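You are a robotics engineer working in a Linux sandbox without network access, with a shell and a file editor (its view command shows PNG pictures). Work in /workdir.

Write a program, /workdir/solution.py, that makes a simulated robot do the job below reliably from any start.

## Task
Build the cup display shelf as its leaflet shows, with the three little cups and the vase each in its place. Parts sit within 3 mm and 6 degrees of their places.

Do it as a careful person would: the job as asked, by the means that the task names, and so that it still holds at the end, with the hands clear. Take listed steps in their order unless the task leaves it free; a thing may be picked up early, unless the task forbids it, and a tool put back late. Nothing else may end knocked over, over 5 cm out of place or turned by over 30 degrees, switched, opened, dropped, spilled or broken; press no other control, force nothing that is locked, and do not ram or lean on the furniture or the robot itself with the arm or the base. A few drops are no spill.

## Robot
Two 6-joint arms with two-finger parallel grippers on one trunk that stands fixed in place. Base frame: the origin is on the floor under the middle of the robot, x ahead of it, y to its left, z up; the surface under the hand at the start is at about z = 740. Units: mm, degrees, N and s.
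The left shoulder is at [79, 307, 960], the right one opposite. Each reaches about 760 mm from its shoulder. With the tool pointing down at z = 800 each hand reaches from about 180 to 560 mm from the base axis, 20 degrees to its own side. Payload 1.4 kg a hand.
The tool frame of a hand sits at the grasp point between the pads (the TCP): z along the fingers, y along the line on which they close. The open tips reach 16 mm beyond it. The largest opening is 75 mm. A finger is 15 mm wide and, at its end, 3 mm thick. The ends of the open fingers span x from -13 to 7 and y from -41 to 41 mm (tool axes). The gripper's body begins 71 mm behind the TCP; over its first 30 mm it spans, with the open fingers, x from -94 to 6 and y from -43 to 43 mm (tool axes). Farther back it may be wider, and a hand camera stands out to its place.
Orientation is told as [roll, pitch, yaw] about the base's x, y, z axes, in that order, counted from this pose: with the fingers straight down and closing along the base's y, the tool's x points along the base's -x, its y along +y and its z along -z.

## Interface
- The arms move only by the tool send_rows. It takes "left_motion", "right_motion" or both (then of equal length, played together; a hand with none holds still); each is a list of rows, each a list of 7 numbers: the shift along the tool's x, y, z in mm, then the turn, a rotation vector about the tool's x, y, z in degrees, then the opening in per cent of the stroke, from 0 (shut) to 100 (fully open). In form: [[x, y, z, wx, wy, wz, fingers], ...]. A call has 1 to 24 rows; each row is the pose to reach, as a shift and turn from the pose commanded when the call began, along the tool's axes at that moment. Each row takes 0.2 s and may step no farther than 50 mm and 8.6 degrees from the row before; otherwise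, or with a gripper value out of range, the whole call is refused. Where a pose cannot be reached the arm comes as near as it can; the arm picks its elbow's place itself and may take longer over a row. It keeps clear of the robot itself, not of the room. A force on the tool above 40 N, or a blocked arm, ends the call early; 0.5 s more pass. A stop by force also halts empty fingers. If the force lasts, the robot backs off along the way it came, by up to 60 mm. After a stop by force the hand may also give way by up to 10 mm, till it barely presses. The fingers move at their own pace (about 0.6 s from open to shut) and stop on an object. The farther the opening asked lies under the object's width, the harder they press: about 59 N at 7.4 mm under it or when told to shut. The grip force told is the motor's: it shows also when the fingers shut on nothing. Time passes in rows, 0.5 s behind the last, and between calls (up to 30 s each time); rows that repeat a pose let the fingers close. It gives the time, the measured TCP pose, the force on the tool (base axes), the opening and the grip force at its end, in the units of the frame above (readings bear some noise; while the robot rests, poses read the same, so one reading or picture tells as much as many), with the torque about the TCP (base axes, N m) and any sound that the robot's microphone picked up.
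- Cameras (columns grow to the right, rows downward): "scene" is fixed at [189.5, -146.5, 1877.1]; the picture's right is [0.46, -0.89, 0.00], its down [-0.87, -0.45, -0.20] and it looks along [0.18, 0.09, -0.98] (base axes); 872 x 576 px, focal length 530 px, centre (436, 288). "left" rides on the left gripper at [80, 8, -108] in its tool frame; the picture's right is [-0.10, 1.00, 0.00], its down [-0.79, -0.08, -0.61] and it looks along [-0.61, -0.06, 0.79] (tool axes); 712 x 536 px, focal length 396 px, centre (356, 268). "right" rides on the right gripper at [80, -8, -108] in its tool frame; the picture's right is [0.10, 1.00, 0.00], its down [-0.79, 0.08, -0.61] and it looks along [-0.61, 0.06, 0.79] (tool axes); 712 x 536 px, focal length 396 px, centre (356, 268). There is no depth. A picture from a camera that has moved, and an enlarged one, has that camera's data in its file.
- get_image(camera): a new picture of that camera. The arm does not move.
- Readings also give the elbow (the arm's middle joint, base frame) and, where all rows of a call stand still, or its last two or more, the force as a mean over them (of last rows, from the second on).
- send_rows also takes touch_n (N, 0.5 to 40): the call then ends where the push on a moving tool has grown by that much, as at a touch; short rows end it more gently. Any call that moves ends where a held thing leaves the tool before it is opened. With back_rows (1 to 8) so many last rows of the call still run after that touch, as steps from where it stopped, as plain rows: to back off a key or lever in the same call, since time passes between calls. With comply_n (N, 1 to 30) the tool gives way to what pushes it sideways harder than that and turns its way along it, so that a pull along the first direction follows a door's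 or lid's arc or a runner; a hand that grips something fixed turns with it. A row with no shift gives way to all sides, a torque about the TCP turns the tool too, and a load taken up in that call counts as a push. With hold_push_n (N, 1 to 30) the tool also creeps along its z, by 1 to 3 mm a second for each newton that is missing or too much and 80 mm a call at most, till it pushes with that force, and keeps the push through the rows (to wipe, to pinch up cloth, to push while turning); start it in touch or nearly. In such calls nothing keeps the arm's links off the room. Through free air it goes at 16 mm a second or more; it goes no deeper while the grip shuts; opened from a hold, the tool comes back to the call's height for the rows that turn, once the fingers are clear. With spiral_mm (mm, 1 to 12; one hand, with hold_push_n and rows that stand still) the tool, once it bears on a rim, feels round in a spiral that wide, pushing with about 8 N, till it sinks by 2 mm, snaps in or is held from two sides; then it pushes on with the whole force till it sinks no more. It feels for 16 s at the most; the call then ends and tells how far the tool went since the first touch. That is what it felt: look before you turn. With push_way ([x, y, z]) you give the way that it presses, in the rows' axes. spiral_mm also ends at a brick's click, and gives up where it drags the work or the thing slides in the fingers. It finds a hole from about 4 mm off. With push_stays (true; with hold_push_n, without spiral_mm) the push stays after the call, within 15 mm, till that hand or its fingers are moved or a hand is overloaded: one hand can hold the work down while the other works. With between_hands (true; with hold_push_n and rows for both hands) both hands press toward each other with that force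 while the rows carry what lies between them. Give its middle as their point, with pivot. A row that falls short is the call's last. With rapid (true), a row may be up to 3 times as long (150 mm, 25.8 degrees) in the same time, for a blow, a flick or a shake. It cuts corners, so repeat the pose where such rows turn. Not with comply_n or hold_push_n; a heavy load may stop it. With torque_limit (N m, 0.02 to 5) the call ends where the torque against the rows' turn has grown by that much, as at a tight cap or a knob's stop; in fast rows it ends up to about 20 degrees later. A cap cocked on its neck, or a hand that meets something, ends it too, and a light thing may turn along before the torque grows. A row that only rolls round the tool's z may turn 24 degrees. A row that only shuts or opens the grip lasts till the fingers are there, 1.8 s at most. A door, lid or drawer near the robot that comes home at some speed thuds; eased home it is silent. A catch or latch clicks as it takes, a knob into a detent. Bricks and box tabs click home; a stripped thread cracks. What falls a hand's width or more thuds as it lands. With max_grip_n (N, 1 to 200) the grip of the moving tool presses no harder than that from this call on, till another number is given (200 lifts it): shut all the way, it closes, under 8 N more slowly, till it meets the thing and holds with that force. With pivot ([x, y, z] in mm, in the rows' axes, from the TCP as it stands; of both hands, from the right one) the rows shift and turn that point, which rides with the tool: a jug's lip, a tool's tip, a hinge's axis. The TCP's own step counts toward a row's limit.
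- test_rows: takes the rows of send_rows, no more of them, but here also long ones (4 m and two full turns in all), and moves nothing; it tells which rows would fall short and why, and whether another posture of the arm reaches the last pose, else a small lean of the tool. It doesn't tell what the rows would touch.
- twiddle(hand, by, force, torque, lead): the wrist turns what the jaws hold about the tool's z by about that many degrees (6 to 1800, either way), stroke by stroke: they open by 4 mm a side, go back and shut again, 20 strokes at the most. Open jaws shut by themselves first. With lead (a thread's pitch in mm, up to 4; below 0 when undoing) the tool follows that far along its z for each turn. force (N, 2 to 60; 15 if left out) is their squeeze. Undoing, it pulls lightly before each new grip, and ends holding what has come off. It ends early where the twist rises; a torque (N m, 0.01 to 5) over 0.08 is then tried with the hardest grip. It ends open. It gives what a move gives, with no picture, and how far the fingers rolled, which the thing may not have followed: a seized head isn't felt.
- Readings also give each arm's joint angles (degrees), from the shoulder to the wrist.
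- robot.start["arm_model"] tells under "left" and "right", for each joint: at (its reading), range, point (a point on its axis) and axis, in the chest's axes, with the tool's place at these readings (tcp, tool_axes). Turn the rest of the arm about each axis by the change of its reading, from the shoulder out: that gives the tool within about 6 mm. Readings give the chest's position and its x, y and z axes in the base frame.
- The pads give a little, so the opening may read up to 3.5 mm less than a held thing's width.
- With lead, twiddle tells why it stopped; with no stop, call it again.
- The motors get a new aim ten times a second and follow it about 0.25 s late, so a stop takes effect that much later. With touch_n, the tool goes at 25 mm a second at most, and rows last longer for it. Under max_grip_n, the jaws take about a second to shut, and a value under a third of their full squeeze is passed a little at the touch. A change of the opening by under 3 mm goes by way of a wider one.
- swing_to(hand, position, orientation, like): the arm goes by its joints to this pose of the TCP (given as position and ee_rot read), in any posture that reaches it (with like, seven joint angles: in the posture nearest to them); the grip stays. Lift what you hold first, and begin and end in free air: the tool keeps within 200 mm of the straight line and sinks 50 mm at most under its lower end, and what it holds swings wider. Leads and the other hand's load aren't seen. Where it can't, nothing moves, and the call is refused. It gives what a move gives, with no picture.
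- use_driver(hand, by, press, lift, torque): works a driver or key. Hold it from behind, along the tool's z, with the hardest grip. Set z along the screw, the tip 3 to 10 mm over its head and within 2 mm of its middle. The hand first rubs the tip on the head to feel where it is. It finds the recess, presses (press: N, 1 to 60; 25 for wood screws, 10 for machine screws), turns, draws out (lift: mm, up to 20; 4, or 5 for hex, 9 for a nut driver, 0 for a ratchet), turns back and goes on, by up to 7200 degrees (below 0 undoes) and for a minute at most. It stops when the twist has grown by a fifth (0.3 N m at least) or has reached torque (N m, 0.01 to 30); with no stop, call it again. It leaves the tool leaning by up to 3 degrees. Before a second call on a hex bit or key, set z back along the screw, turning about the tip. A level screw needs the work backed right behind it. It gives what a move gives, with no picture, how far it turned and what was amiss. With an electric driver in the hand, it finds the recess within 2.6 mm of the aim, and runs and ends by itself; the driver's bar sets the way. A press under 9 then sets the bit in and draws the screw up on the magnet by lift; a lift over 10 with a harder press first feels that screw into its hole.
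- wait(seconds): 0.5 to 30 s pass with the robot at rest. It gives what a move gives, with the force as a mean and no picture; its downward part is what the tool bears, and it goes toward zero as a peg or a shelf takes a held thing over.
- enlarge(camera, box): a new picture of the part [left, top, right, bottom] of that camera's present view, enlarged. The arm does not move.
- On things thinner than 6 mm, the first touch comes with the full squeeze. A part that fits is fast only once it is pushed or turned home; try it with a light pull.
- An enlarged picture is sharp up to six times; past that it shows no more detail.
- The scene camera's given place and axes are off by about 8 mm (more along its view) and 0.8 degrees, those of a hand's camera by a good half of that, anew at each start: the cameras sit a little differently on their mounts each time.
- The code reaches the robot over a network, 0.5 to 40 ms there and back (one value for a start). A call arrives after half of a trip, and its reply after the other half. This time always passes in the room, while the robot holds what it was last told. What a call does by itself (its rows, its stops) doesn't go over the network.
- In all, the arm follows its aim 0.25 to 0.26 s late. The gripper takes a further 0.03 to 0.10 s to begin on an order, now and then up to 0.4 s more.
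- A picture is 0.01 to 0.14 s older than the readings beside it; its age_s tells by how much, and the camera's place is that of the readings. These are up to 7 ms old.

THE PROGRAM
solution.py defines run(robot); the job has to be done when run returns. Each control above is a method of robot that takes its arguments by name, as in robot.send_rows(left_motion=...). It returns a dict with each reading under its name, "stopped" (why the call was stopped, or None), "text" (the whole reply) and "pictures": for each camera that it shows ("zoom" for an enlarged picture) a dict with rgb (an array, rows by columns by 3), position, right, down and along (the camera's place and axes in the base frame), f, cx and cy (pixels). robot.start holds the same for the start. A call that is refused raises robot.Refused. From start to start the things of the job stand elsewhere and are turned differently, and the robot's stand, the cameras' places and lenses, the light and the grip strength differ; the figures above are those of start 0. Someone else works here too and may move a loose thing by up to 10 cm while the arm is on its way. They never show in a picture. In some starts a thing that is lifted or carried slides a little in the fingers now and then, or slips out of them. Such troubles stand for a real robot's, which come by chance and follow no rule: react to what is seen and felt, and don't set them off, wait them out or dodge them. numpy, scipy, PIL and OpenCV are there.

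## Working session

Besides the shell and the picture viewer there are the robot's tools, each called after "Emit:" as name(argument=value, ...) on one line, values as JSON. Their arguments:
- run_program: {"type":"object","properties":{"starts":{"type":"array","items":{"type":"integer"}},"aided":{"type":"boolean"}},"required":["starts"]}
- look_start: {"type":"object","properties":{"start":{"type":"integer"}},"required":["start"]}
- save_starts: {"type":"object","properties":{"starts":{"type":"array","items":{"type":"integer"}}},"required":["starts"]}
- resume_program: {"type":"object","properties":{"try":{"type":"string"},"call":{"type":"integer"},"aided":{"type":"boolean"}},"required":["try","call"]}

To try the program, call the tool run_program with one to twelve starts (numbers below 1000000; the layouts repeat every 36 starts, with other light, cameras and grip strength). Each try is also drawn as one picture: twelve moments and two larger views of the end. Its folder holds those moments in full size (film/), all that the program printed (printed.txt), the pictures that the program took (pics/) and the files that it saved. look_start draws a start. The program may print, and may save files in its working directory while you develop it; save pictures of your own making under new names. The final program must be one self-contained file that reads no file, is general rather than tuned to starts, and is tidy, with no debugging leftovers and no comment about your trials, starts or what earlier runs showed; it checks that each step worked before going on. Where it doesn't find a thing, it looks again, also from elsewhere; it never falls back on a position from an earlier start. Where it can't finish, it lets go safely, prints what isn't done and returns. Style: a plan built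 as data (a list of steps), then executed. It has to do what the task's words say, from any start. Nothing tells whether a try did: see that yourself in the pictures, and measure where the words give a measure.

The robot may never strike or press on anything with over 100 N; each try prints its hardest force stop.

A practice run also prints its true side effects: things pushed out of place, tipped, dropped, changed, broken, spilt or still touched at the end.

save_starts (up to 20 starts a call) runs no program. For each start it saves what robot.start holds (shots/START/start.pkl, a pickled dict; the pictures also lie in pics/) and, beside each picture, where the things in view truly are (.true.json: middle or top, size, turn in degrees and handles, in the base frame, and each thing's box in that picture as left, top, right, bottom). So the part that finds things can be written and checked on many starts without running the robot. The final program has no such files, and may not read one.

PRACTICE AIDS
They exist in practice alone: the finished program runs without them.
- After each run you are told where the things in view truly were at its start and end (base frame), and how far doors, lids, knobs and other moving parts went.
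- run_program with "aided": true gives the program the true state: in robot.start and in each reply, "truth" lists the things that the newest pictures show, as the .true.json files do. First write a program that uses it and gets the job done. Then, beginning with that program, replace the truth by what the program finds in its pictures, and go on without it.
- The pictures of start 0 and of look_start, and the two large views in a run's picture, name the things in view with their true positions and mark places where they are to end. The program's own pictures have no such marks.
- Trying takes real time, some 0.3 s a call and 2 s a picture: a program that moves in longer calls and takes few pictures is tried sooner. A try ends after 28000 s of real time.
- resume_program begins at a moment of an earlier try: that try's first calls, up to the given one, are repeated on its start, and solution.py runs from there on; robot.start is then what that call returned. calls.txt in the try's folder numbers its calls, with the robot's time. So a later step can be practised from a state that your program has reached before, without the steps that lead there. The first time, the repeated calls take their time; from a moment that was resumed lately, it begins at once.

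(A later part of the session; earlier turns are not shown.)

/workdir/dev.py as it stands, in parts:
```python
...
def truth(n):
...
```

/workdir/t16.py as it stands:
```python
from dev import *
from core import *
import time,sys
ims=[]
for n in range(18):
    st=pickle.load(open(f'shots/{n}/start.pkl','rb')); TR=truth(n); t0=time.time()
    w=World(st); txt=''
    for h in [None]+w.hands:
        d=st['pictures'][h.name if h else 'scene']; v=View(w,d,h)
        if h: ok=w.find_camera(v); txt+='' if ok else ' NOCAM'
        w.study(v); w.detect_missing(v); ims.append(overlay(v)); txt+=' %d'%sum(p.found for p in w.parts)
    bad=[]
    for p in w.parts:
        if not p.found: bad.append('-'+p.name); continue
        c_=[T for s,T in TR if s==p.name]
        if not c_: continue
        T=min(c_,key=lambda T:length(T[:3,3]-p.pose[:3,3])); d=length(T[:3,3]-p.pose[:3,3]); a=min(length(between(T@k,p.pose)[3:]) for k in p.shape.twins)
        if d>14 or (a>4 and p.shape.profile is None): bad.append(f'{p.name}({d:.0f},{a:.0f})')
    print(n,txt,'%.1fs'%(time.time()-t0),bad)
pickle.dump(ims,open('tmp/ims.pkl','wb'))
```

```bash
cd /workdir; cat src/e_world.py
```

```text
class Hand:
    """An arm with its gripper and camera, and the errors between its readings and its true pose."""

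    def __init__(self, name, belief):
        self.name, self.side = name, SIDES[name]
        self.base = belief.add(np.eye(4), [9, 7, 5, 0.8, 0.9, 0])
        self.offsets = belief.add(np.zeros(6), [2] * 6)
        self.sag = belief.add([0, 0.2, 0, 0.8, 0.2, 0], [0, 0.5, 0.6, 0.6, 0.4, 0])
        self.drift = belief.add(np.zeros(6), DRIFT)
        self.flange = belief.add(shift(2, 0, -1.5), [1.5, 1, 1.5, 0.4, 0.4, 0.7])
        self.mount = belief.add(MOUNTS[name], [5, 4, 6, 0.4, 0.4, 0.4])
        self.grip = belief.add(shift(*PAD), np.zeros(6))
        self.shoulder = shift(60, 300 * self.side, 960)
        self.q = self.width = self.part = self.hold = None

    def read(self, reply):
        T = shift(*reply[self.name + '_position'])
        T[:3, :3] = Rotation.from_euler('xyz', reply[self.name + '_ee_rot'], degrees=True).as_matrix()
        q = joint_angles(self.side, T @ DOWN)
        if self.q is not None:
            way = np.abs(q - self.q).max()
            kept = np.exp(-way / 25)
            fresh = np.hypot(DRIFT * np.sqrt(1 - kept ** 2), PLAY * min(way / 0.3, 1))
            self.drift.restart(kept * self.drift.value, fresh, kept * self.drift.rows())
        self.q, self.width = q, reply[self.name + '_grip_width']

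    @staticmethod
    def levers(q):
        """How gravity pulls on each joint."""
        a = q * DEG
        none, fore = 0 * a[..., 0], a[..., 1] + a[..., 2]
        return np.stack([none, np.sin(a[..., 1]), np.cos(fore), -np.sin(fore + a[..., 3]), -np.sin(a[..., 4]), none], -1)

    def true_angles(self, q):
        return q + self.offsets.value + self.drift.value + self.sag.value * self.levers(q)

    def stand(self):
        return self.shoulder @ self.base.value @ inv(self.shoulder)

    def pose(self, q=None):
        """The true pose of the tool at these readings."""
        return self.stand() @ tool_pose(self.side, self.true_angles(self.q if q is None else q)) @ self.flange.value

    def readings(self, T):
        """The joint readings at which the tool truly has these poses."""
        a = joint_angles(self.side, inv(self.stand()) @ T @ inv(self.flange.value))
        q = 2 * a - self.true_angles(a)
        return q + a - self.true_angles(q)

    def balls(self, q=None):
        out = arm_balls(self.side, self.true_angles(self.q if q is None else q))
        out[..., :3] = moved(self.stand(), out[..., :3])
        return out

    def tool(self):
        a = self.true_angles(self.q)
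        rows = self.offsets.rows() + self.drift.rows() + self.levers(self.q)[:, None] * self.sag.rows()
        arm = inv(self.shoulder) @ tool_pose(self.side, a), jacobian(self.side, a) @ rows
        return composed(composed((self.shoulder @ self.base.value, self.base.rows()), arm), self.flange.estimate())

    def camera(self):
        return composed(self.tool(), self.mount.estimate())

    def carried(self):
        """The pose of the held part in the tool's frame."""
        return self.grip.value @ self.hold


class Part:
    def __init__(self, name, shape, belief):
        self.name, self.shape = name, shape
        self.guess = belief.add(shape.rests(False)[0], np.zeros(6))
        self.support = self.hand = None
        self.found = self.built = self.fallen = False
        self.last_fit = None
        self.tint = np.zeros(3)

    def estimate(self):
        if self.hand is None:
            return self.guess.estimate()
        held = composed(self.hand.tool(), self.hand.grip.estimate())
        return composed(held, (self.hand.hold, 0 * held[1]))

    @property
    def pose(self):
        return self.guess.value if self.hand is None else self.hand.pose() @ self.hand.carried()

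    @property
    def middle(self):
        return moved(self.pose, self.shape.centre[None])[0]


DRIFT = np.array([0.14, 0.1, 0.1, 0.1, 0.12, 0.12])
PLAY = np.array([0.08, 0.04, 0.04, 0.05, 0.05, 0.05])
SEATED = [0.35, 0.35, 0.15, 0.15, 0.3, 0.9]
WORK_AREA = ((190, 760), (-600, 540))
CELL = 10
CELLS = grid(np.arange(170, 800, CELL), np.arange(-660, 600, CELL), [TABLE + 1])
GLAZES = {'green': (-0.09, 0.07), 'blue': (-0.1, -0.15), 'white': (0.025, 0.015)}


class View:
    """A picture together with the camera that took it."""

    def __init__(self, world, data, hand):
        self.world, self.hand, self.picture = world, hand, Picture(data)
        self.camera = hand.camera if hand else world.scene.estimate
        table = moved(inv(self.camera()[0]), CELLS[::7])
        table = table[self.picture.holds(table)]
        self.picture.balance(self.picture.pixels(table[~self.fixed([]).hide(np.zeros(3), table)]))

    def riding(self, without):
        """The solids that ride with the camera, in its frame."""
        if not self.hand:
            return []
        solids = [(s, T, 1.0) for s, T in gripper_solids(self.hand.width)]
        if self.hand.part and self.hand.part not in without:
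            solids += [(s, self.hand.carried(), 1.0) for s in self.hand.part.shape.solids]
        return [(s, inv(self.hand.mount.value) @ T, grow) for s, T, grow in solids]

    def standing(self, without):
        """The other solids and balls that may hide something, in the room's frame."""
        solids, spheres = [(PLATFORM, np.eye(4), 5)], []
        for part in self.world.parts:
            if part.found and part not in without and (part.hand is None or part.hand is not self.hand):
                solids += [(s, T, -0.35) for T in [part.pose] for s in part.shape.solids]
        for hand in self.world.hands:
            spheres.append(hand.balls()[:8 if hand is self.hand else None] + (0, 0, 0, 4))
            if hand is not self.hand:
                solids += [(s, tool @ T, 4) for tool in [hand.pose()] for s, T in gripper_solids(hand.width)]
        return solids, np.concatenate(spheres)

    def fixed(self, without):
        return Screens(self.riding(without))

    def sight(self, parts):
        """A sight of these parts, as one group in the frame of the first."""
        stand = parts[0].pose
        group = [(part.shape, inv(stand) @ part.pose) for part in parts]
        return Sight(self.picture, group, stand, Screens(*self.standing(parts)), self.fixed(parts))

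    def cover(self, without):
        """Which pixels show the robot or a part that is already known."""
        mask = np.zeros(self.picture.rgb.shape[:2], np.uint8)
        to_camera = inv(self.camera()[0])
        solids, spheres = self.standing(without)
        for solid, T, _ in self.riding(without) + [(s, to_camera @ T, grow) for s, T, grow in solids]:
            corners = moved(T, solid.corners)
            if corners[:, 2].max() > 10:
                corners[:, 2] = corners[:, 2].clip(10)
                cv2.fillConvexPoly(mask, cv2.convexHull(self.picture.pixels(corners).astype(np.int32)), 1)
        for centre, radius in zip(moved(to_camera, spheres[:, :3]), spheres[:, 3]):
            if centre[2] > radius:
                u, v = self.picture.pixels(centre)
                cv2.circle(mask, (int(u), int(v)), int(radius * self.picture.f / centre[2]), 1, -1)
        return cv2.dilate(mask, np.ones((5, 5), np.uint8)) > 0

    def candidates(self, sight, rest, cover, around):
        """A few poses on the table where the colours and the upper edges of a group fit the picture."""
        picture, to_camera = self.picture, inv(self.camera()[0])
        shape = sight.group[0][0]
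        skins = [(s.colour, moved(rest @ T, s.centre + 0.8 * (s.skin - s.centre))) for s, T in sight.group]
        skins = [(colour, p[RANDOM.choice(len(p), max(20 // len(skins), 4))]) for colour, p in skins]
        lines = moved(rest, shape.edges if shape.profile is None else shape.outline(rest[2, :3] * 1e4))
        long = length(lines[:, 1] - lines[:, 0])
        lines = lines[RANDOM.choice(len(lines), 300, p=long / long.sum())]
        ways = unit(lines[:, 1] - lines[:, 0])
        rim = lines[:, 0] + RANDOM.random((300, 1)) * (lines[:, 1] - lines[:, 0])
        upper = (shape.distance(moved(inv(rest), rim + (0, 0, 2.5))) > 0.4) & (np.abs(ways[:, 2]) < 0.9)
        rim, ways = rim[upper][:36], ways[upper][:36]

        def poses(x):
            return shift(x[:, 0], x[:, 1], 0) @ turn(Z, x[:, 2])

        def merit(x, blur):
            T = to_camera @ poses(x)
            total = 0
            for colour, points in skins:
                local = moved(T, points)
                pixels = picture.pixels(local)
                hidden = cover[picture.cells(pixels)] | ~picture.holds(local)
                total += np.where(hidden, 0.3, picture.coloured(pixels, colour)).mean(1) / len(skins)
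            local = moved(T, rim)
            pixels = picture.pixels(local)
            normals = (picture.pixels(moved(T, rim + ways)) - pixels)[..., ::-1] * (-1, 1)
            gaps = picture.gap_to_edge(pixels, normals) * local[..., 2] / picture.f
            hidden = cover[picture.cells(pixels)] | ~picture.holds(local)
            return 0.6 * total + np.where(hidden, 0.25, 1 / (1 + (gaps / blur) ** 2)).mean(1)

        area = WORK_AREA if around is None else [(c - 140, c + 140) for c in around[:2]]
        spots = grid(*[np.arange(a, b, 5) for a, b in area], [moved(rest, shape.centre[None])[0, 2]])
        local = moved(to_camera, spots)
        pixels = picture.pixels(local)
        spots = spots[picture.holds(local) & ~cover[picture.cells(pixels)] & picture.coloured(pixels, shape.colour)]
        if len(spots) < 4:
            return []
        count = int(np.clip(len(spots) * 12, 1500, 7000))
        x = np.c_[spots[RANDOM.choice(len(spots), count), :2], RANDOM.uniform(0, 360, count)]
        for blur in (6, 4.5, 3.2, 2.2):
            x = x[np.argsort(-merit(x, blur))]
            x = x[np.sort(np.unique(np.floor(x / (14, 14, 45)), axis=0, return_index=True)[1])[:int(blur * 12)]]
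            step = 0.7 * blur * np.array([1, 1, 70 / shape.radius])
            x = np.r_[x, np.repeat(x, 14, 0) + RANDOM.normal(size=(14 * len(x), 3)) * step]
        merits, out = merit(x, 2.0), []
        while len(out) < 3 and merits.max() > 0.8:
            best = x[merits.argmax()]
            out.append(poses(best[None])[0] @ rest)
            merits[length(x[:, :2] - best[:2]) < 0.5 * shape.radius] = 0
        return out


class World:
    """All parts, both arms and the fixed camera, kept up to date from pictures."""

    def __init__(self, start):
        self.belief = Belief()
        self.hands = [Hand(name, self.belief) for name in SIDES]
        self.read(start)
        data = start['pictures']['scene']
        camera = shift(*data['position'])
        camera[:3, :3] = Rotation.from_matrix(np.array([data['right'], data['down'], data['along']]).T).as_matrix()
        self.scene = self.belief.add(camera, [6, 6, 9, 0.6, 0.6, 0.6])
        self.parts = [Part(name, shape, self.belief) for name, shape in KIT]
        self.plinth, self.holder = self.parts[:2]
        for (x, y), shape in HOLDER_SLOTS.items():
            if shape:
                upright = next(p for p in self.parts if p.shape is shape and not p.support)
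                self.rest_on(upright, self.holder, self.holder.pose @ shift(x, y, HOLDER.top), [0.6, 0.6, 0.1, 0.3, 0.5, 2])
        self.bare, self.seen = np.zeros(len(CELLS)), np.zeros(len(CELLS))
        self.walls = []

    def read(self, reply):
        for hand in self.hands:
            hand.read(reply)

    def family(self, part):
        """A part and everything that stands on it."""
        return [part] + [p for child in self.parts if child.support is part for p in self.family(child)]

    def rest_on(self, part, support, pose, sigma):
        part.support = support
        part.guess.restart(pose, sigma, adjoint(inv(pose) @ support.pose) @ support.guess.rows() if support else None)

    def shake(self, part, slide, swivel):
        """The part may have slid on the table by about so much, with all that stands on it."""
        rows = sum(p.guess.rows().T @ adjoint(inv(p.pose) @ shift(*part.middle)) for p in self.family(part))
        self.belief.cov += (rows * np.square([slide, slide, 0, 0, 0, swivel])) @ rows.T

    def study(self, view):
        """Fits every part that the picture should show, the best visible first."""
        camera = view.camera()[0]
        shown = []
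        for part in self.parts:
            part.last_fit = None
            if part.found and view.picture.holds(moved(inv(camera) @ part.pose, part.shape.skin)).any():
                shown.append((len(view.sight([part]).samples(inv(camera) @ part.pose)[0]), part))
        doubtful = [part for count, part in sorted(shown, key=lambda s: -s[0]) if count >= 18 and not self.follow(view, part)]
        for part in doubtful:
            if not self.follow(view, part):
                self.doubt(view, part)

    def follow(self, view, part, usual=None):
        """Fits a part where it is believed to be; tells whether it is there."""
        def predict():
            return relative(view.camera(), part.estimate())

        pose, rows = predict()
        sight = view.sight([part])
        fit = part.last_fit = sight.fit(pose, self.belief.spread(rows))
        if fit is None:
            return False
        fit.good = fit.match >= (usual or part.shape.usual) and fit.surprise < 5.5 and sight.colour_share(fit.pose) > 0.45
        if fit.good:
            self.belief.learn(predict, fit)
            if part.shape is CUP:
                wall = np.r_[ring(22.8, 24, 24), ring(21.8, 32, 24)]
                pixels = view.picture.pixels(moved(fit.pose, wall[sight.shown(fit.pose, wall)]))
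                hues = view.picture.hues[view.picture.cells(pixels)][:, :2]
                part.tint += np.r_[hues.sum(0), len(hues)] * (view.picture.f / fit.pose[2, 3]) ** 2
        return fit.good

    def doubt(self, view, part):
        """A part does not show well where it should.  It may have been moved, or only be hard to see."""
        fit = part.last_fit
        if fit is None:
            return
        if part.support is None and part.hand is None and self.detect(view, part, part.middle, fit.match + 0.12):
            return
        if self.follow(view, part, part.shape.usual - 0.15):
            return
        alone = Sight(view.picture, [(part.shape, np.eye(4))])
        if part.support is None and part.hand is None and fit.count > max(45, 0.7 * len(alone.samples(fit.pose)[0])):
            if fit.match < 0.45 and view.sight([part]).colour_share(fit.pose) < (2 if part.shape is CUP else 0.7):
                for lost in self.family(part):
                    lost.found = False

    def detect(self, view, part, around=None, least=0.0):
        """Looks for a part on the table, anywhere or around a place; tells whether it was found."""
        family, shape = self.family(part), part.shape
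        sight, cover = view.sight(family), view.cover(family)
        camera, rows = view.camera()
        others = [p for p in self.parts if p.found and p.hand is None and p not in family]
        results = []
        for rest in shape.rests(part.fallen):
            for pose in view.candidates(sight, rest, cover, around):
                if any(p.shape.distance(moved(inv(p.pose) @ pose, shape.skin)).min() < -6 for p in others):
                    continue
                level = adjoint(inv(pose) @ shift(*pose[:3, 3]))
                spread = level.T @ self.belief.spread(adjoint(inv(pose) @ camera) @ rows) @ level
                spread[[0, 1, 5]] = spread[:, [0, 1, 5]] = 0
                spread = level @ (spread + np.diag(np.square([3, 3, 0, 0, 0, 250 / shape.radius]))) @ level.T
                spread += np.diag(np.square([0, 0, *shape.wobble, 0]))
                fits = []
                for twin in [np.eye(4), HALF_TURN] if part is self.plinth else [np.eye(4)]:
                    sight.stand = pose @ twin
                    fit = sight.fit(inv(camera) @ sight.stand, adjoint(twin) @ spread @ adjoint(twin).T)
                    if fit:
                        fits.append((fit.match, sight.stand, fit))
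                if not fits:
                    continue
                fits.sort(key=lambda f: -f[0])
                _, sight.stand, fit = fits[0]
                whole = Sight(view.picture, sight.group).samples(fit.pose, anywhere=True)[0]
                clear = len(fits) == 1 or (fit.match - fits[1][0]) * fit.count > 3.5
                if (clear and fit.match > max(shape.usual + 0.03, least) and fit.count > max(40, 0.72 * len(whole))
                        and sight.colour_share(fit.pose) > 0.65 and self.stands_free(view, sight, cover)):
                    results.append((fit.match, sight.stand, fit))
        if not results:
            return False
        _, pose, fit = max(results, key=lambda r: r[0])
        change = pose @ inv(part.pose)
        for p in family:
            p.guess.value, p.found = change @ p.guess.value, True
        if len(family) == 1:
            part.guess.restart(pose, [0, 0, *shape.wobble, 0] if pose[2, 2] > 0.9 else [0.5, 0.5, 0.5, 1, 1, 1])
        self.shake(part, 40, 20)
        self.belief.learn(lambda: relative(view.camera(), part.estimate()), fit)
        for p in family:
            self.follow(view, p, p.shape.usual - 0.05)
        return True

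    @staticmethod
    def stands_free(view, sight, cover):
        """Whether a small thing is surrounded by table, and so is not a print or a piece of something else."""
        shape = sight.group[0][0]
        middle = moved(sight.stand, shape.centre[None])[0]
        local = moved(inv(view.camera()[0]), ring(shape.radius + 16, TABLE, 40) + (*middle[:2], 0))
        pixels = view.picture.pixels(local[view.picture.holds(local)])
        pixels = pixels[~cover[view.picture.cells(pixels)]]
        return shape.radius > 60 or len(pixels) < 5 or view.picture.coloured(pixels, 'table').mean() > 0.4

    def detect_missing(self, view):
        failed = []
        for part in self.parts:
            if not part.found and part.support is None and (part.shape, part.fallen) not in failed:
                if not self.detect(view, part):
                    failed.append((part.shape, part.fallen))

    def find_camera(self, view):
        """Learns where a hand's camera sits from the outline of the fingers."""
        mount = view.hand.mount

        def predict():
            return relative(mount.estimate(), (np.eye(4), 0 * mount.rows()))

        pose, rows = predict()
        fit = Sight(view.picture, [(Fingers(view.hand.width), np.eye(4))]).fit(pose, self.belief.spread(rows))
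        if fit and fit.match > 0.75:
            self.belief.learn(predict, fit)
        return bool(fit and fit.match > 0.75)

    def table_cells(self, view):
        """For each cell of the table: whether the picture shows it, and whether it looks bare."""
        picture, local = view.picture, moved(inv(view.camera()[0]), CELLS)
        pixels = picture.pixels(local)
        cover = cv2.dilate(view.cover([]).astype(np.uint8), np.ones((13, 13), np.uint8))
        seen = picture.holds(local) & (cover[picture.cells(pixels)] == 0)
        gap = np.min([picture.gap_to_edge(pixels, np.array(n)) for n in ((1, 0), (1, 1), (0, 1), (-1, 1))], 0)
        return seen, seen & picture.coloured(pixels, 'table') & (gap * local[:, 2] / picture.f > 0.6 * CELL)

    def find_walls(self):
        """Whatever stands behind the work area is taken as a wall that begins where the bare table ends."""
        xs, ys = np.unique(CELLS[:, 0]), np.unique(CELLS[:, 1])
        taken = ((self.bare < 0.5 * self.seen) & (CELLS[:, 0] > 520)).reshape(len(xs), len(ys))
        front = np.where(taken.any(0), xs[taken.argmax(0)], xs[-1])
        nearest = max(p.middle[0] for p in self.parts if p.found) + 25
        self.walls = []
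        for i in range(0, len(ys), 9):
            x = max(np.median(front[max(i - 2, 0):i + 11]), nearest)
            lean = [(x + far + 0.15 * z, y, TABLE + z) for far in (0, 300) for y in (ys[i], ys[i] + 90) for z in (0, 310)]
            self.walls.append(Solid(lean))

    def cup(self, glaze):
        """The cup whose colour is most like this glaze, given that each glaze occurs once."""
        cups = [p for p in self.parts if p.shape is CUP]
        tints = np.array([p.tint[:2] / max(p.tint[2], 1e-6) for p in cups])
        order = max(itertools.permutations(GLAZES), key=lambda names: (tints * [GLAZES[n] for n in names]).sum())
        return cups[order.index(glaze)]


KIT = [('plinth', PLINTH), ('holder', HOLDER), ('four-slot board', FOUR_SLOT), ('three-slot board', THREE_SLOT),
       ('top board', TOP_BOARD), ('vase', VASE)] + [('tall upright', TALL)] * 2 + [('short upright', SHORT)] * 4 \
    + [('crest', CREST)] * 2 + [('cup', CUP)] * 3
```

View /workdir/start0/pics/000_scene.png

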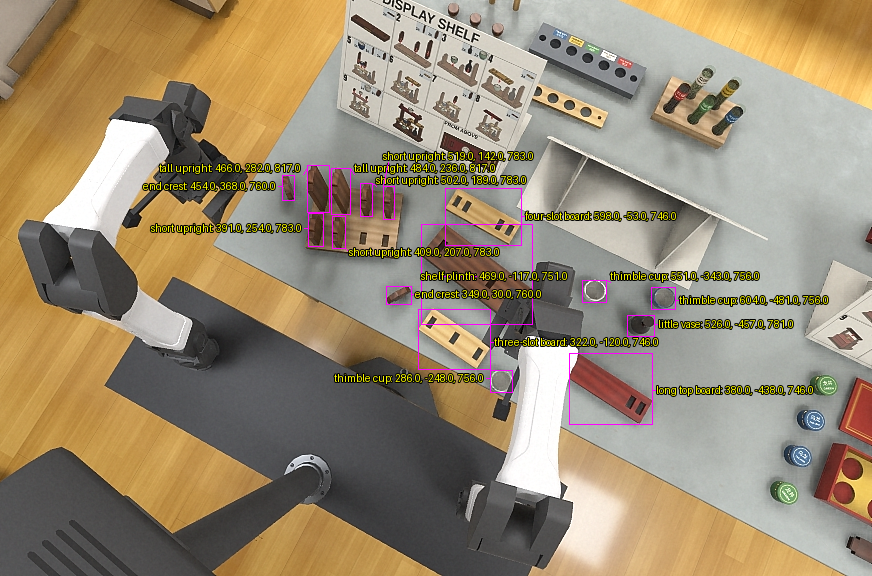

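```bash
cd /workdir; export OMP_NUM_THREADS=1; cat mont.py; python t16.py; cat solution.py | head -80
```

```text
import sys
from PIL import Image, ImageDraw
def mont(files, out, cols=2, scale=1.0, labels=None):
    ims=[Image.open(f).convert('RGB') if isinstance(f,str) else Image.fromarray(f) for f in files]
    w=max(i.width for i in ims); h=max(i.height for i in ims)
    w=int(w*scale);h=int(h*scale)
    rows=(len(ims)+cols-1)//cols
    M=Image.new('RGB',(w*cols,h*rows))
    for k,i in enumerate(ims):
        i=i.resize((int(i.width*scale),int(i.height*scale)),Image.LANCZOS)
        if labels: ImageDraw.Draw(i).text((4,4),str(labels[k]),fill=(255,0,0))
        M.paste(i,((k%cols)*w,(k//cols)*h))
    M.save(out)
if __name__=='__main__':
    mont(sys.argv[4:],sys.argv[1],int(sys.argv[2]),float(sys.argv[3]),[f[-30:] for f in sys.argv[4:]])
0  3 4 6 3.4s ['-plinth', '-holder', '-top board', '-tall upright', '-tall upright', '-short upright', '-short upright', '-short upright', '-short upright', 'crest(19,7)', '-cup', '-cup']
1  8 12 13 2.8s ['plinth(18,1)', 'holder(18,0)', 'four-slot board(20,1)', 'three-slot board(20,1)', 'top board(20,1)', '-vase', 'tall upright(19,1)', 'tall upright(19,1)', 'short upright(18,0)', 'short upright(18,1)', 'short upright(19,1)', 'short upright(19,1)', 'crest(19,2)', '-crest', 'cup(19,5)', '-cup', '-cup']
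2  6 7 7 2.6s ['-holder', '-vase', '-tall upright', '-tall upright', '-short upright', '-short upright', '-short upright', '-short upright', '-crest', '-cup']
3  3 3 7 2.6s ['-holder', '-tall upright', '-tall upright', '-short upright', '-short upright', '-short upright', '-short upright', '-crest', '-crest', '-cup']
4  3 3 8 2.9s ['-holder', '-vase', '-tall upright', '-tall upright', '-short upright', '-short upright', '-short upright', '-short upright', '-crest']
5  3 3 5 3.2s ['-plinth', '-holder', 'top board(18,1)', '-vase', '-tall upright', '-tall upright', '-short upright', '-short upright', '-short upright', '-short upright', '-crest', '-crest', 'cup(14,3)', 'cup(18,1)', '-cup']
6  9 12 13 3.3s ['-top board', '-crest', '-crest', '-cup']
7  5 6 6 3.1s ['-holder', '-top board', '-vase', '-tall upright', '-tall upright', '-short upright', '-short upright', '-short upright', '-short upright', '-crest', '-cup']
8  4 4 8 3.4s ['-holder', '-four-slot board', '-three-slot board', 'top board(15,1)', 'vase(18,6)', '-tall upright', '-tall upright', '-short upright', '-short upright', '-short upright', '-short upright', 'cup(18,7)', 'cup(15,2)', 'cup(17,1)']
9  9 12 13 2.6s ['plinth(16,1)', 'holder(16,0)', 'four-slot board(16,0)', 'three-slot board(17,0)', 'top board(17,1)', 'vase(17,1)', 'tall upright(16,0)', 'tall upright(16,0)', 'short upright(15,0)', 'short upright(15,0)', 'short upright(16,1)', 'short upright(16,1)', '-crest', '-crest', 'cup(17,4)', '-cup', '-cup']
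10  3 4 6 3.0s ['-holder', '-top board', '-vase', '-tall upright', '-tall upright', '-short upright', '-short upright', '-short upright', '-short upright', '-crest', '-cup']
11  2 3 9 3.0s ['-holder', '-vase', '-tall upright', '-tall upright', '-short upright', '-short upright', '-short upright', '-short upright']
12  5 6 8 3.0s ['-holder', '-four-slot board', '-tall upright', '-tall upright', '-short upright', '-short upright', '-short upright', '-short upright', '-crest']
13  5 6 7 3.2s ['plinth(16,0)', '-holder', 'four-slot board(17,1)', 'three-slot board(17,1)', '-top board', '-vase', '-tall upright', '-tall upright', '-short upright', '-short upright', '-short upright', '-short upright', 'crest(15,1)', '-crest', 'cup(19,2)', 'cup(15,5)', 'cup(16,3)']
14  2 4 7 3.2s ['-holder', '-top board', '-tall upright', '-tall upright', '-short upright', '-short upright', '-short upright', '-short upright', '-crest', '-cup']
15  4 11 14 3.0s ['plinth(27,2)', '-four-slot board', 'three-slot board(25,1)', 'top board(25,1)', '-vase', 'tall upright(10,4)', 'short upright(13,4)', 'short upright(15,3)', 'crest(29,1)', '-crest', 'cup(22,2)', 'cup(22,2)', 'cup(20,3)']
16  4 4 9 2.8s ['-holder', '-tall upright', '-tall upright', '-short upright', '-short upright', '-short upright', '-short upright', '-crest']
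17  6 6 7 2.9s ['-holder', '-top board', '-tall upright', '-tall upright', '-short upright', '-short upright', '-short upright', '-short upright', '-crest', '-crest']
import sys; sys.path.insert(0,'/workdir')
from kin import *
import pickle, os, time
B=np.array([.3,1.25,.75,.6,.6,.8])
def run(robot):
    h='right'; A=Arm(robot,h); rng=np.random.default_rng(0); log=[]
    def send(qs,tag,target):
        before=A.q()
        A.rows([fk(h,q) for q in qs]); log.append(dict(tag=tag,target=target,cmd=np.array(qs),before=before,q=A.q(),qr=read_q(A.r,h),pos=np.array(A.r[h+'_position']),t=A.r['time'],F=A.r[h+'_wrist_force']))
    for n in range(8):
        while True:
            T=tool(rng.uniform(330,480),rng.uniform(-300,-50),rng.uniform(880,960),rng.uniform(-20,100),rng.uniform(0,30)); q=ik(h,T)
            if q is not None and q[3]<-8 and abs(q[5])<110 and q[2]>-50: break
        A.goq(q,hold=0); log.append(dict(tag='go',target=q,q=A.q()))
        for per,amp in ((1,2.2),(2,1.8)):
            N=16 if per==1 else 22
            qs=[q+B*(0.9+(amp-.9)*(1-k/(N-1)))*(1 if (k//per)%2 else -1)*np.array([1,1,-1,1,1,1]) for k in range(N)]+[q]
            send(qs,f'dither{per}',q)
            r=robot.wait(seconds=2); A.r=r; log.append(dict(tag='wait',target=q,q=A.q()))
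        # slow creep of the wrist joints
        s=rng.choice([-1,1],6)*[1,0,0,1,1,1]
        for k in range(1,9): send([q+s*(B*.5+.15*k)],'creep',q)
    pickle.dump(log,open('log.pkl','wb'))
```

```bash
cd /workdir; cat kin.py; export OMP_NUM_THREADS=1; python - <<'E'
from dev import *
from core import *
for n in range(18):
    TR=truth(n)
    print(n,' '.join('%s(%.0f,%.0f,%.0f)'%(s[:4],T[0,3],T[1,3],np.degrees(np.arctan2(T[1,0],T[0,0]))) for s,T in sorted(TR,key=lambda t:t[0]) if 'upright' not in s))
E
ls runs/007*; cat runs/007*/calls.txt | head -8
```

```text
import numpy as np
from scipy.spatial.transform import Rotation as Ro
np.set_printoptions(precision=2,suppress=True,linewidth=200)
def rx(a):
    c,s=np.cos(np.radians(a)),np.sin(np.radians(a)); T=np.eye(4); T[1:3,1:3]=[[c,-s],[s,c]]; return T
def ry(a):
    c,s=np.cos(np.radians(a)),np.sin(np.radians(a)); T=np.eye(4); T[0,0]=T[2,2]=c; T[0,2]=s; T[2,0]=-s; return T
def rz(a):
    c,s=np.cos(np.radians(a)),np.sin(np.radians(a)); T=np.eye(4); T[:2,:2]=[[c,-s],[s,c]]; return T
def tr(x,y,z):
    T=np.eye(4); T[:3,3]=x,y,z; return T
DOWN=np.diag([-1.,1,-1,1])
SIDE={'left':1,'right':-1}
def inv(T):
    I=np.eye(4); I[:3,:3]=T[:3,:3].T; I[:3,3]=-T[:3,:3].T@T[:3,3]; return I
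def fk(h,a):
    return tr(60,300*SIDE[h],960)@rz(a[0])@tr(20,0,0)@ry(a[1])@tr(0,0,264)@ry(a[2])@tr(245,0,60)@ry(a[3])@tr(0,0,-74)@rx(a[4])@rz(a[5])@tr(-44,0,-166.3)@DOWN
def ik(h,T):
    W=T[:3,3]-166.3*T[:3,2]-44*T[:3,0]-[60,300*SIDE[h],960]
    a1=np.degrees(np.arctan2(W[1],W[0]))
    R=(rz(-a1)@T@DOWN)[:3,:3]
    phi,a5,a6=Ro.from_matrix(R).as_euler('YXZ',degrees=True)
    r=np.hypot(W[0],W[1])-20+74*np.sin(np.radians(phi)); z=W[2]+74*np.cos(np.radians(phi))
    d=np.hypot(r,z); L1,L2=264,np.hypot(245,60)
    c=(L1*L1+d*d-L2*L2)/(2*L1*d)
    if abs(c)>1: return None
    a2=np.degrees(np.arctan2(r,z)-np.arccos(c))
    a3=np.degrees(np.pi-np.arccos((L1*L1+L2*L2-d*d)/(2*L1*L2))-np.arctan2(245,60))
    return np.array([a1,a2,a3,phi-a2-a3,a5,a6])
def read_pose(r,h):
    T=np.eye(4); T[:3,:3]=Ro.from_euler('xyz',r[h+'_ee_rot'],degrees=True).as_matrix(); T=T@DOWN; T[:3,3]=r[h+'_position']; return T
def read_q(r,h):
    q=r[h+'_joint angles']; s=SIDE[h]
    return np.array([-s*q[0],q[1],q[3]-90,q[4]-90,s*(q[5]-90),s*q[6]])
def cam_pose(p):
    T=np.eye(4); R=np.array([p['right'],p['down'],p['along']]).T; U,_,V=np.linalg.svd(R); T[:3,:3]=U@V; T[:3,3]=p['position']; return T
def delta(A,B):
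    D=inv(A)@B
    return np.r_[D[:3,3],Ro.from_matrix(D[:3,:3]).as_rotvec(degrees=True)]
def twist(v):
    T=np.eye(4); T[:3,:3]=Ro.from_rotvec(v[3:],degrees=True).as_matrix(); T[:3,3]=v[:3]; return T
class Arm:
    def __init__(s,robot,h):
        s.robot=robot; s.h=h; s.r=robot.start; s.cmd=read_pose(s.r,h); s.g=100
    def rows(s,Ts,g=None,**kw):
        if g is not None: s.g=g
        for i in range(0,len(Ts),24):
            ch=Ts[i:i+24]
            s.r=s.robot.send_rows(**{s.h+'_motion':[[*map(float,delta(s.cmd,T)),s.g] for T in ch]},**kw)
            s.cmd=ch[-1]
            if s.r['stopped']: print('STOP',s.r['stopped'])
        return s.r
    def goq(s,a,g=None,step=35,hold=1):
        a0=ik(s.h,s.cmd); n=1
        while True:
            Ts=[fk(s.h,a0+(a-a0)*(k/n)) for k in range(n+1)]
            D=np.array([delta(A,B) for A,B in zip(Ts,Ts[1:])])
            if np.linalg.norm(D[:,:3],axis=1).max()<step and np.linalg.norm(D[:,3:],axis=1).max()<8: break
            n+=1
        return s.rows(Ts[1:]+Ts[-1:]*hold,g)
    def go(s,T,**kw): return s.goq(ik(s.h,T),**kw)
    def q(s): return ik(s.h,read_pose(s.r,s.h))
def tool(x,y,z,yaw=0,tilt=0,side=0):
    return tr(x,y,z)@rz(yaw)@ry(-tilt)@rx(side)@DOWN
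0 cres(454,368,132) cres(349,30,-123) cup(286,-248,-85) cup(604,-481,176) cup(551,-343,178) four(598,-53,-93) hold(456,198,-69) plin(469,-117,-101) thre(322,-120,-97) top (380,-438,84) vase(526,-457,121)
1 cres(422,50,172) cup(213,4,-71) cup(217,-84,109) cup(347,-282,143) four(509,48,-96) hold(367,267,-85) plin(324,-43,-95) thre(458,-217,-63) top (340,-456,56) vase(214,-267,-179)
2 cres(368,150,-160) cres(531,284,46) cup(358,-253,144) cup(540,-495,-105) cup(591,-347,37) four(636,2,-97) hold(498,169,-95) plin(486,-129,-103) thre(640,-205,-102) top (400,-543,101) vase(502,-415,34)
3 cres(507,431,78) cres(282,316,179) cup(543,-373,46) cup(271,-109,163) cup(434,-226,91) four(567,155,-84) hold(418,290,-87) plin(381,5,-86) thre(530,-53,-71) top (327,-277,113) vase(448,-403,-37)
4 cres(567,387,-65) cres(348,32,-74) cup(502,-476,142) cup(604,-139,86) cup(438,-395,-25) four(585,80,-90) hold(434,275,-91) plin(469,-44,-95) thre(340,-118,116) top (330,-338,-91) vase(551,-371,96)
5 cres(383,253,51) cres(528,453,-81) cup(577,-164,-99) cup(555,-486,-84) cup(578,-341,124) four(650,60,-89) hold(525,300,-90) plin(467,37,121) thre(650,-127,-87) top (436,-305,80) vase(640,-251,58)
6 cres(404,464,62) cres(515,322,-93) cup(515,-109,-155) cup(316,-426,-40) cup(299,-15,136) four(532,145,-99) hold(358,277,-79) plin(410,0,-90) thre(532,-266,-106) top (266,-238,-93) vase(385,-258,129)
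7 cres(308,34,-5) cres(418,164,-59) cup(585,-329,-17) cup(555,-451,-58) four(585,-24,-92) hold(550,184,-86) plin(404,-81,-87) thre(510,-202,-90) top (357,-357,-74) vase(593,-582,87)
8 cres(386,37,-59) cres(348,360,113) cup(559,-310,-83) cup(472,-289,-99) cup(349,-434,151) four(603,83,-94) hold(526,321,-92) plin(486,-42,-88) thre(592,-100,-88) top (351,-172,91) vase(479,-440,-42)
9 cres(274,229,156) cres(576,181,-55) cup(267,-218,-81) cup(442,-224,76) cup(444,-305,-89) four(527,18,-89) hold(449,297,-95) plin(397,-32,-78) thre(533,-164,-82) top (356,-378,-86) vase(479,-502,-145)
10 cres(257,264,157) cres(602,345,-136) cup(487,-426,14) cup(288,-158,-160) cup(528,-331,103) four(550,91,-91) hold(413,311,-80) plin(415,-19,-91) thre(532,-93,-96) top (284,-336,-103) vase(445,-313,-74)
11 cres(258,90,-131) cres(318,356,-76) cup(296,-108,165) cup(391,-300,153) cup(352,-475,-151) four(530,78,-89) hold(476,340,-104) plin(423,-55,91) thre(523,-166,-96) top (276,-271,-92) vase(481,-309,48)
12 cres(362,405,-86) cres(651,198,-143) cup(509,-375,83) cup(600,-431,122) cup(493,-263,1) four(635,30,-90) hold(477,231,-94) plin(449,-84,40) thre(640,-146,-89) top (359,-357,94) vase(518,-451,-144)
13 cres(334,59,121) cres(622,240,-177) cup(353,-261,173) cup(577,-269,113) cup(361,-30,-14) four(602,91,-93) hold(427,317,-56) plin(458,-40,-87) thre(568,-106,-98) top (444,-501,-52) vase(441,-255,-145)
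14 cres(271,-25,-179) cres(469,194,11) cup(442,-281,-53) cup(353,-464,156) cup(437,-413,-34) four(565,105,-112) hold(355,225,-96) plin(408,-89,-85) thre(556,-175,-88) top (270,-315,90) vase(541,-464,35)
15 cres(542,380,-38) cres(282,204,64) cup(536,-413,-14) cup(301,-191,-97) cup(462,-200,-166) four(536,176,-99) hold(317,425,-82) plin(402,63,-96) thre(536,-80,94) top (280,25,-101) vase(390,-154,-15)
16 cres(538,442,-88) cres(363,-60,37) cup(342,-172,176) cup(577,-457,-20) cup(427,-432,85) four(623,-5,-81) hold(478,238,-103) plin(497,-65,-86) thre(630,-262,-113) top (441,-272,-179) vase(401,-339,-173)
17 cres(621,263,-115) cres(306,100,83) cup(327,-166,-163) cup(481,-331,-3) cup(552,-350,111) four(607,113,-100) hold(455,229,-91) plin(465,-65,-77) thre(588,-154,-92) top (453,-578,148) vase(363,-279,109)
runs/007_start3:
calls.txt
film
film.png
log.pkl
pics
printed.txt
solution.py

runs/007_start4:
calls.txt
film
film.png
log.pkl
pics
printed.txt
solution.py
1 1.6 s send_rows
2 5.5 s send_rows
3 8.0 s wait
4 13.2 s send_rows
5 15.7 s wait
6 16.4 s send_rows
7 17.2 s send_rows
8 17.9 s send_rows
```

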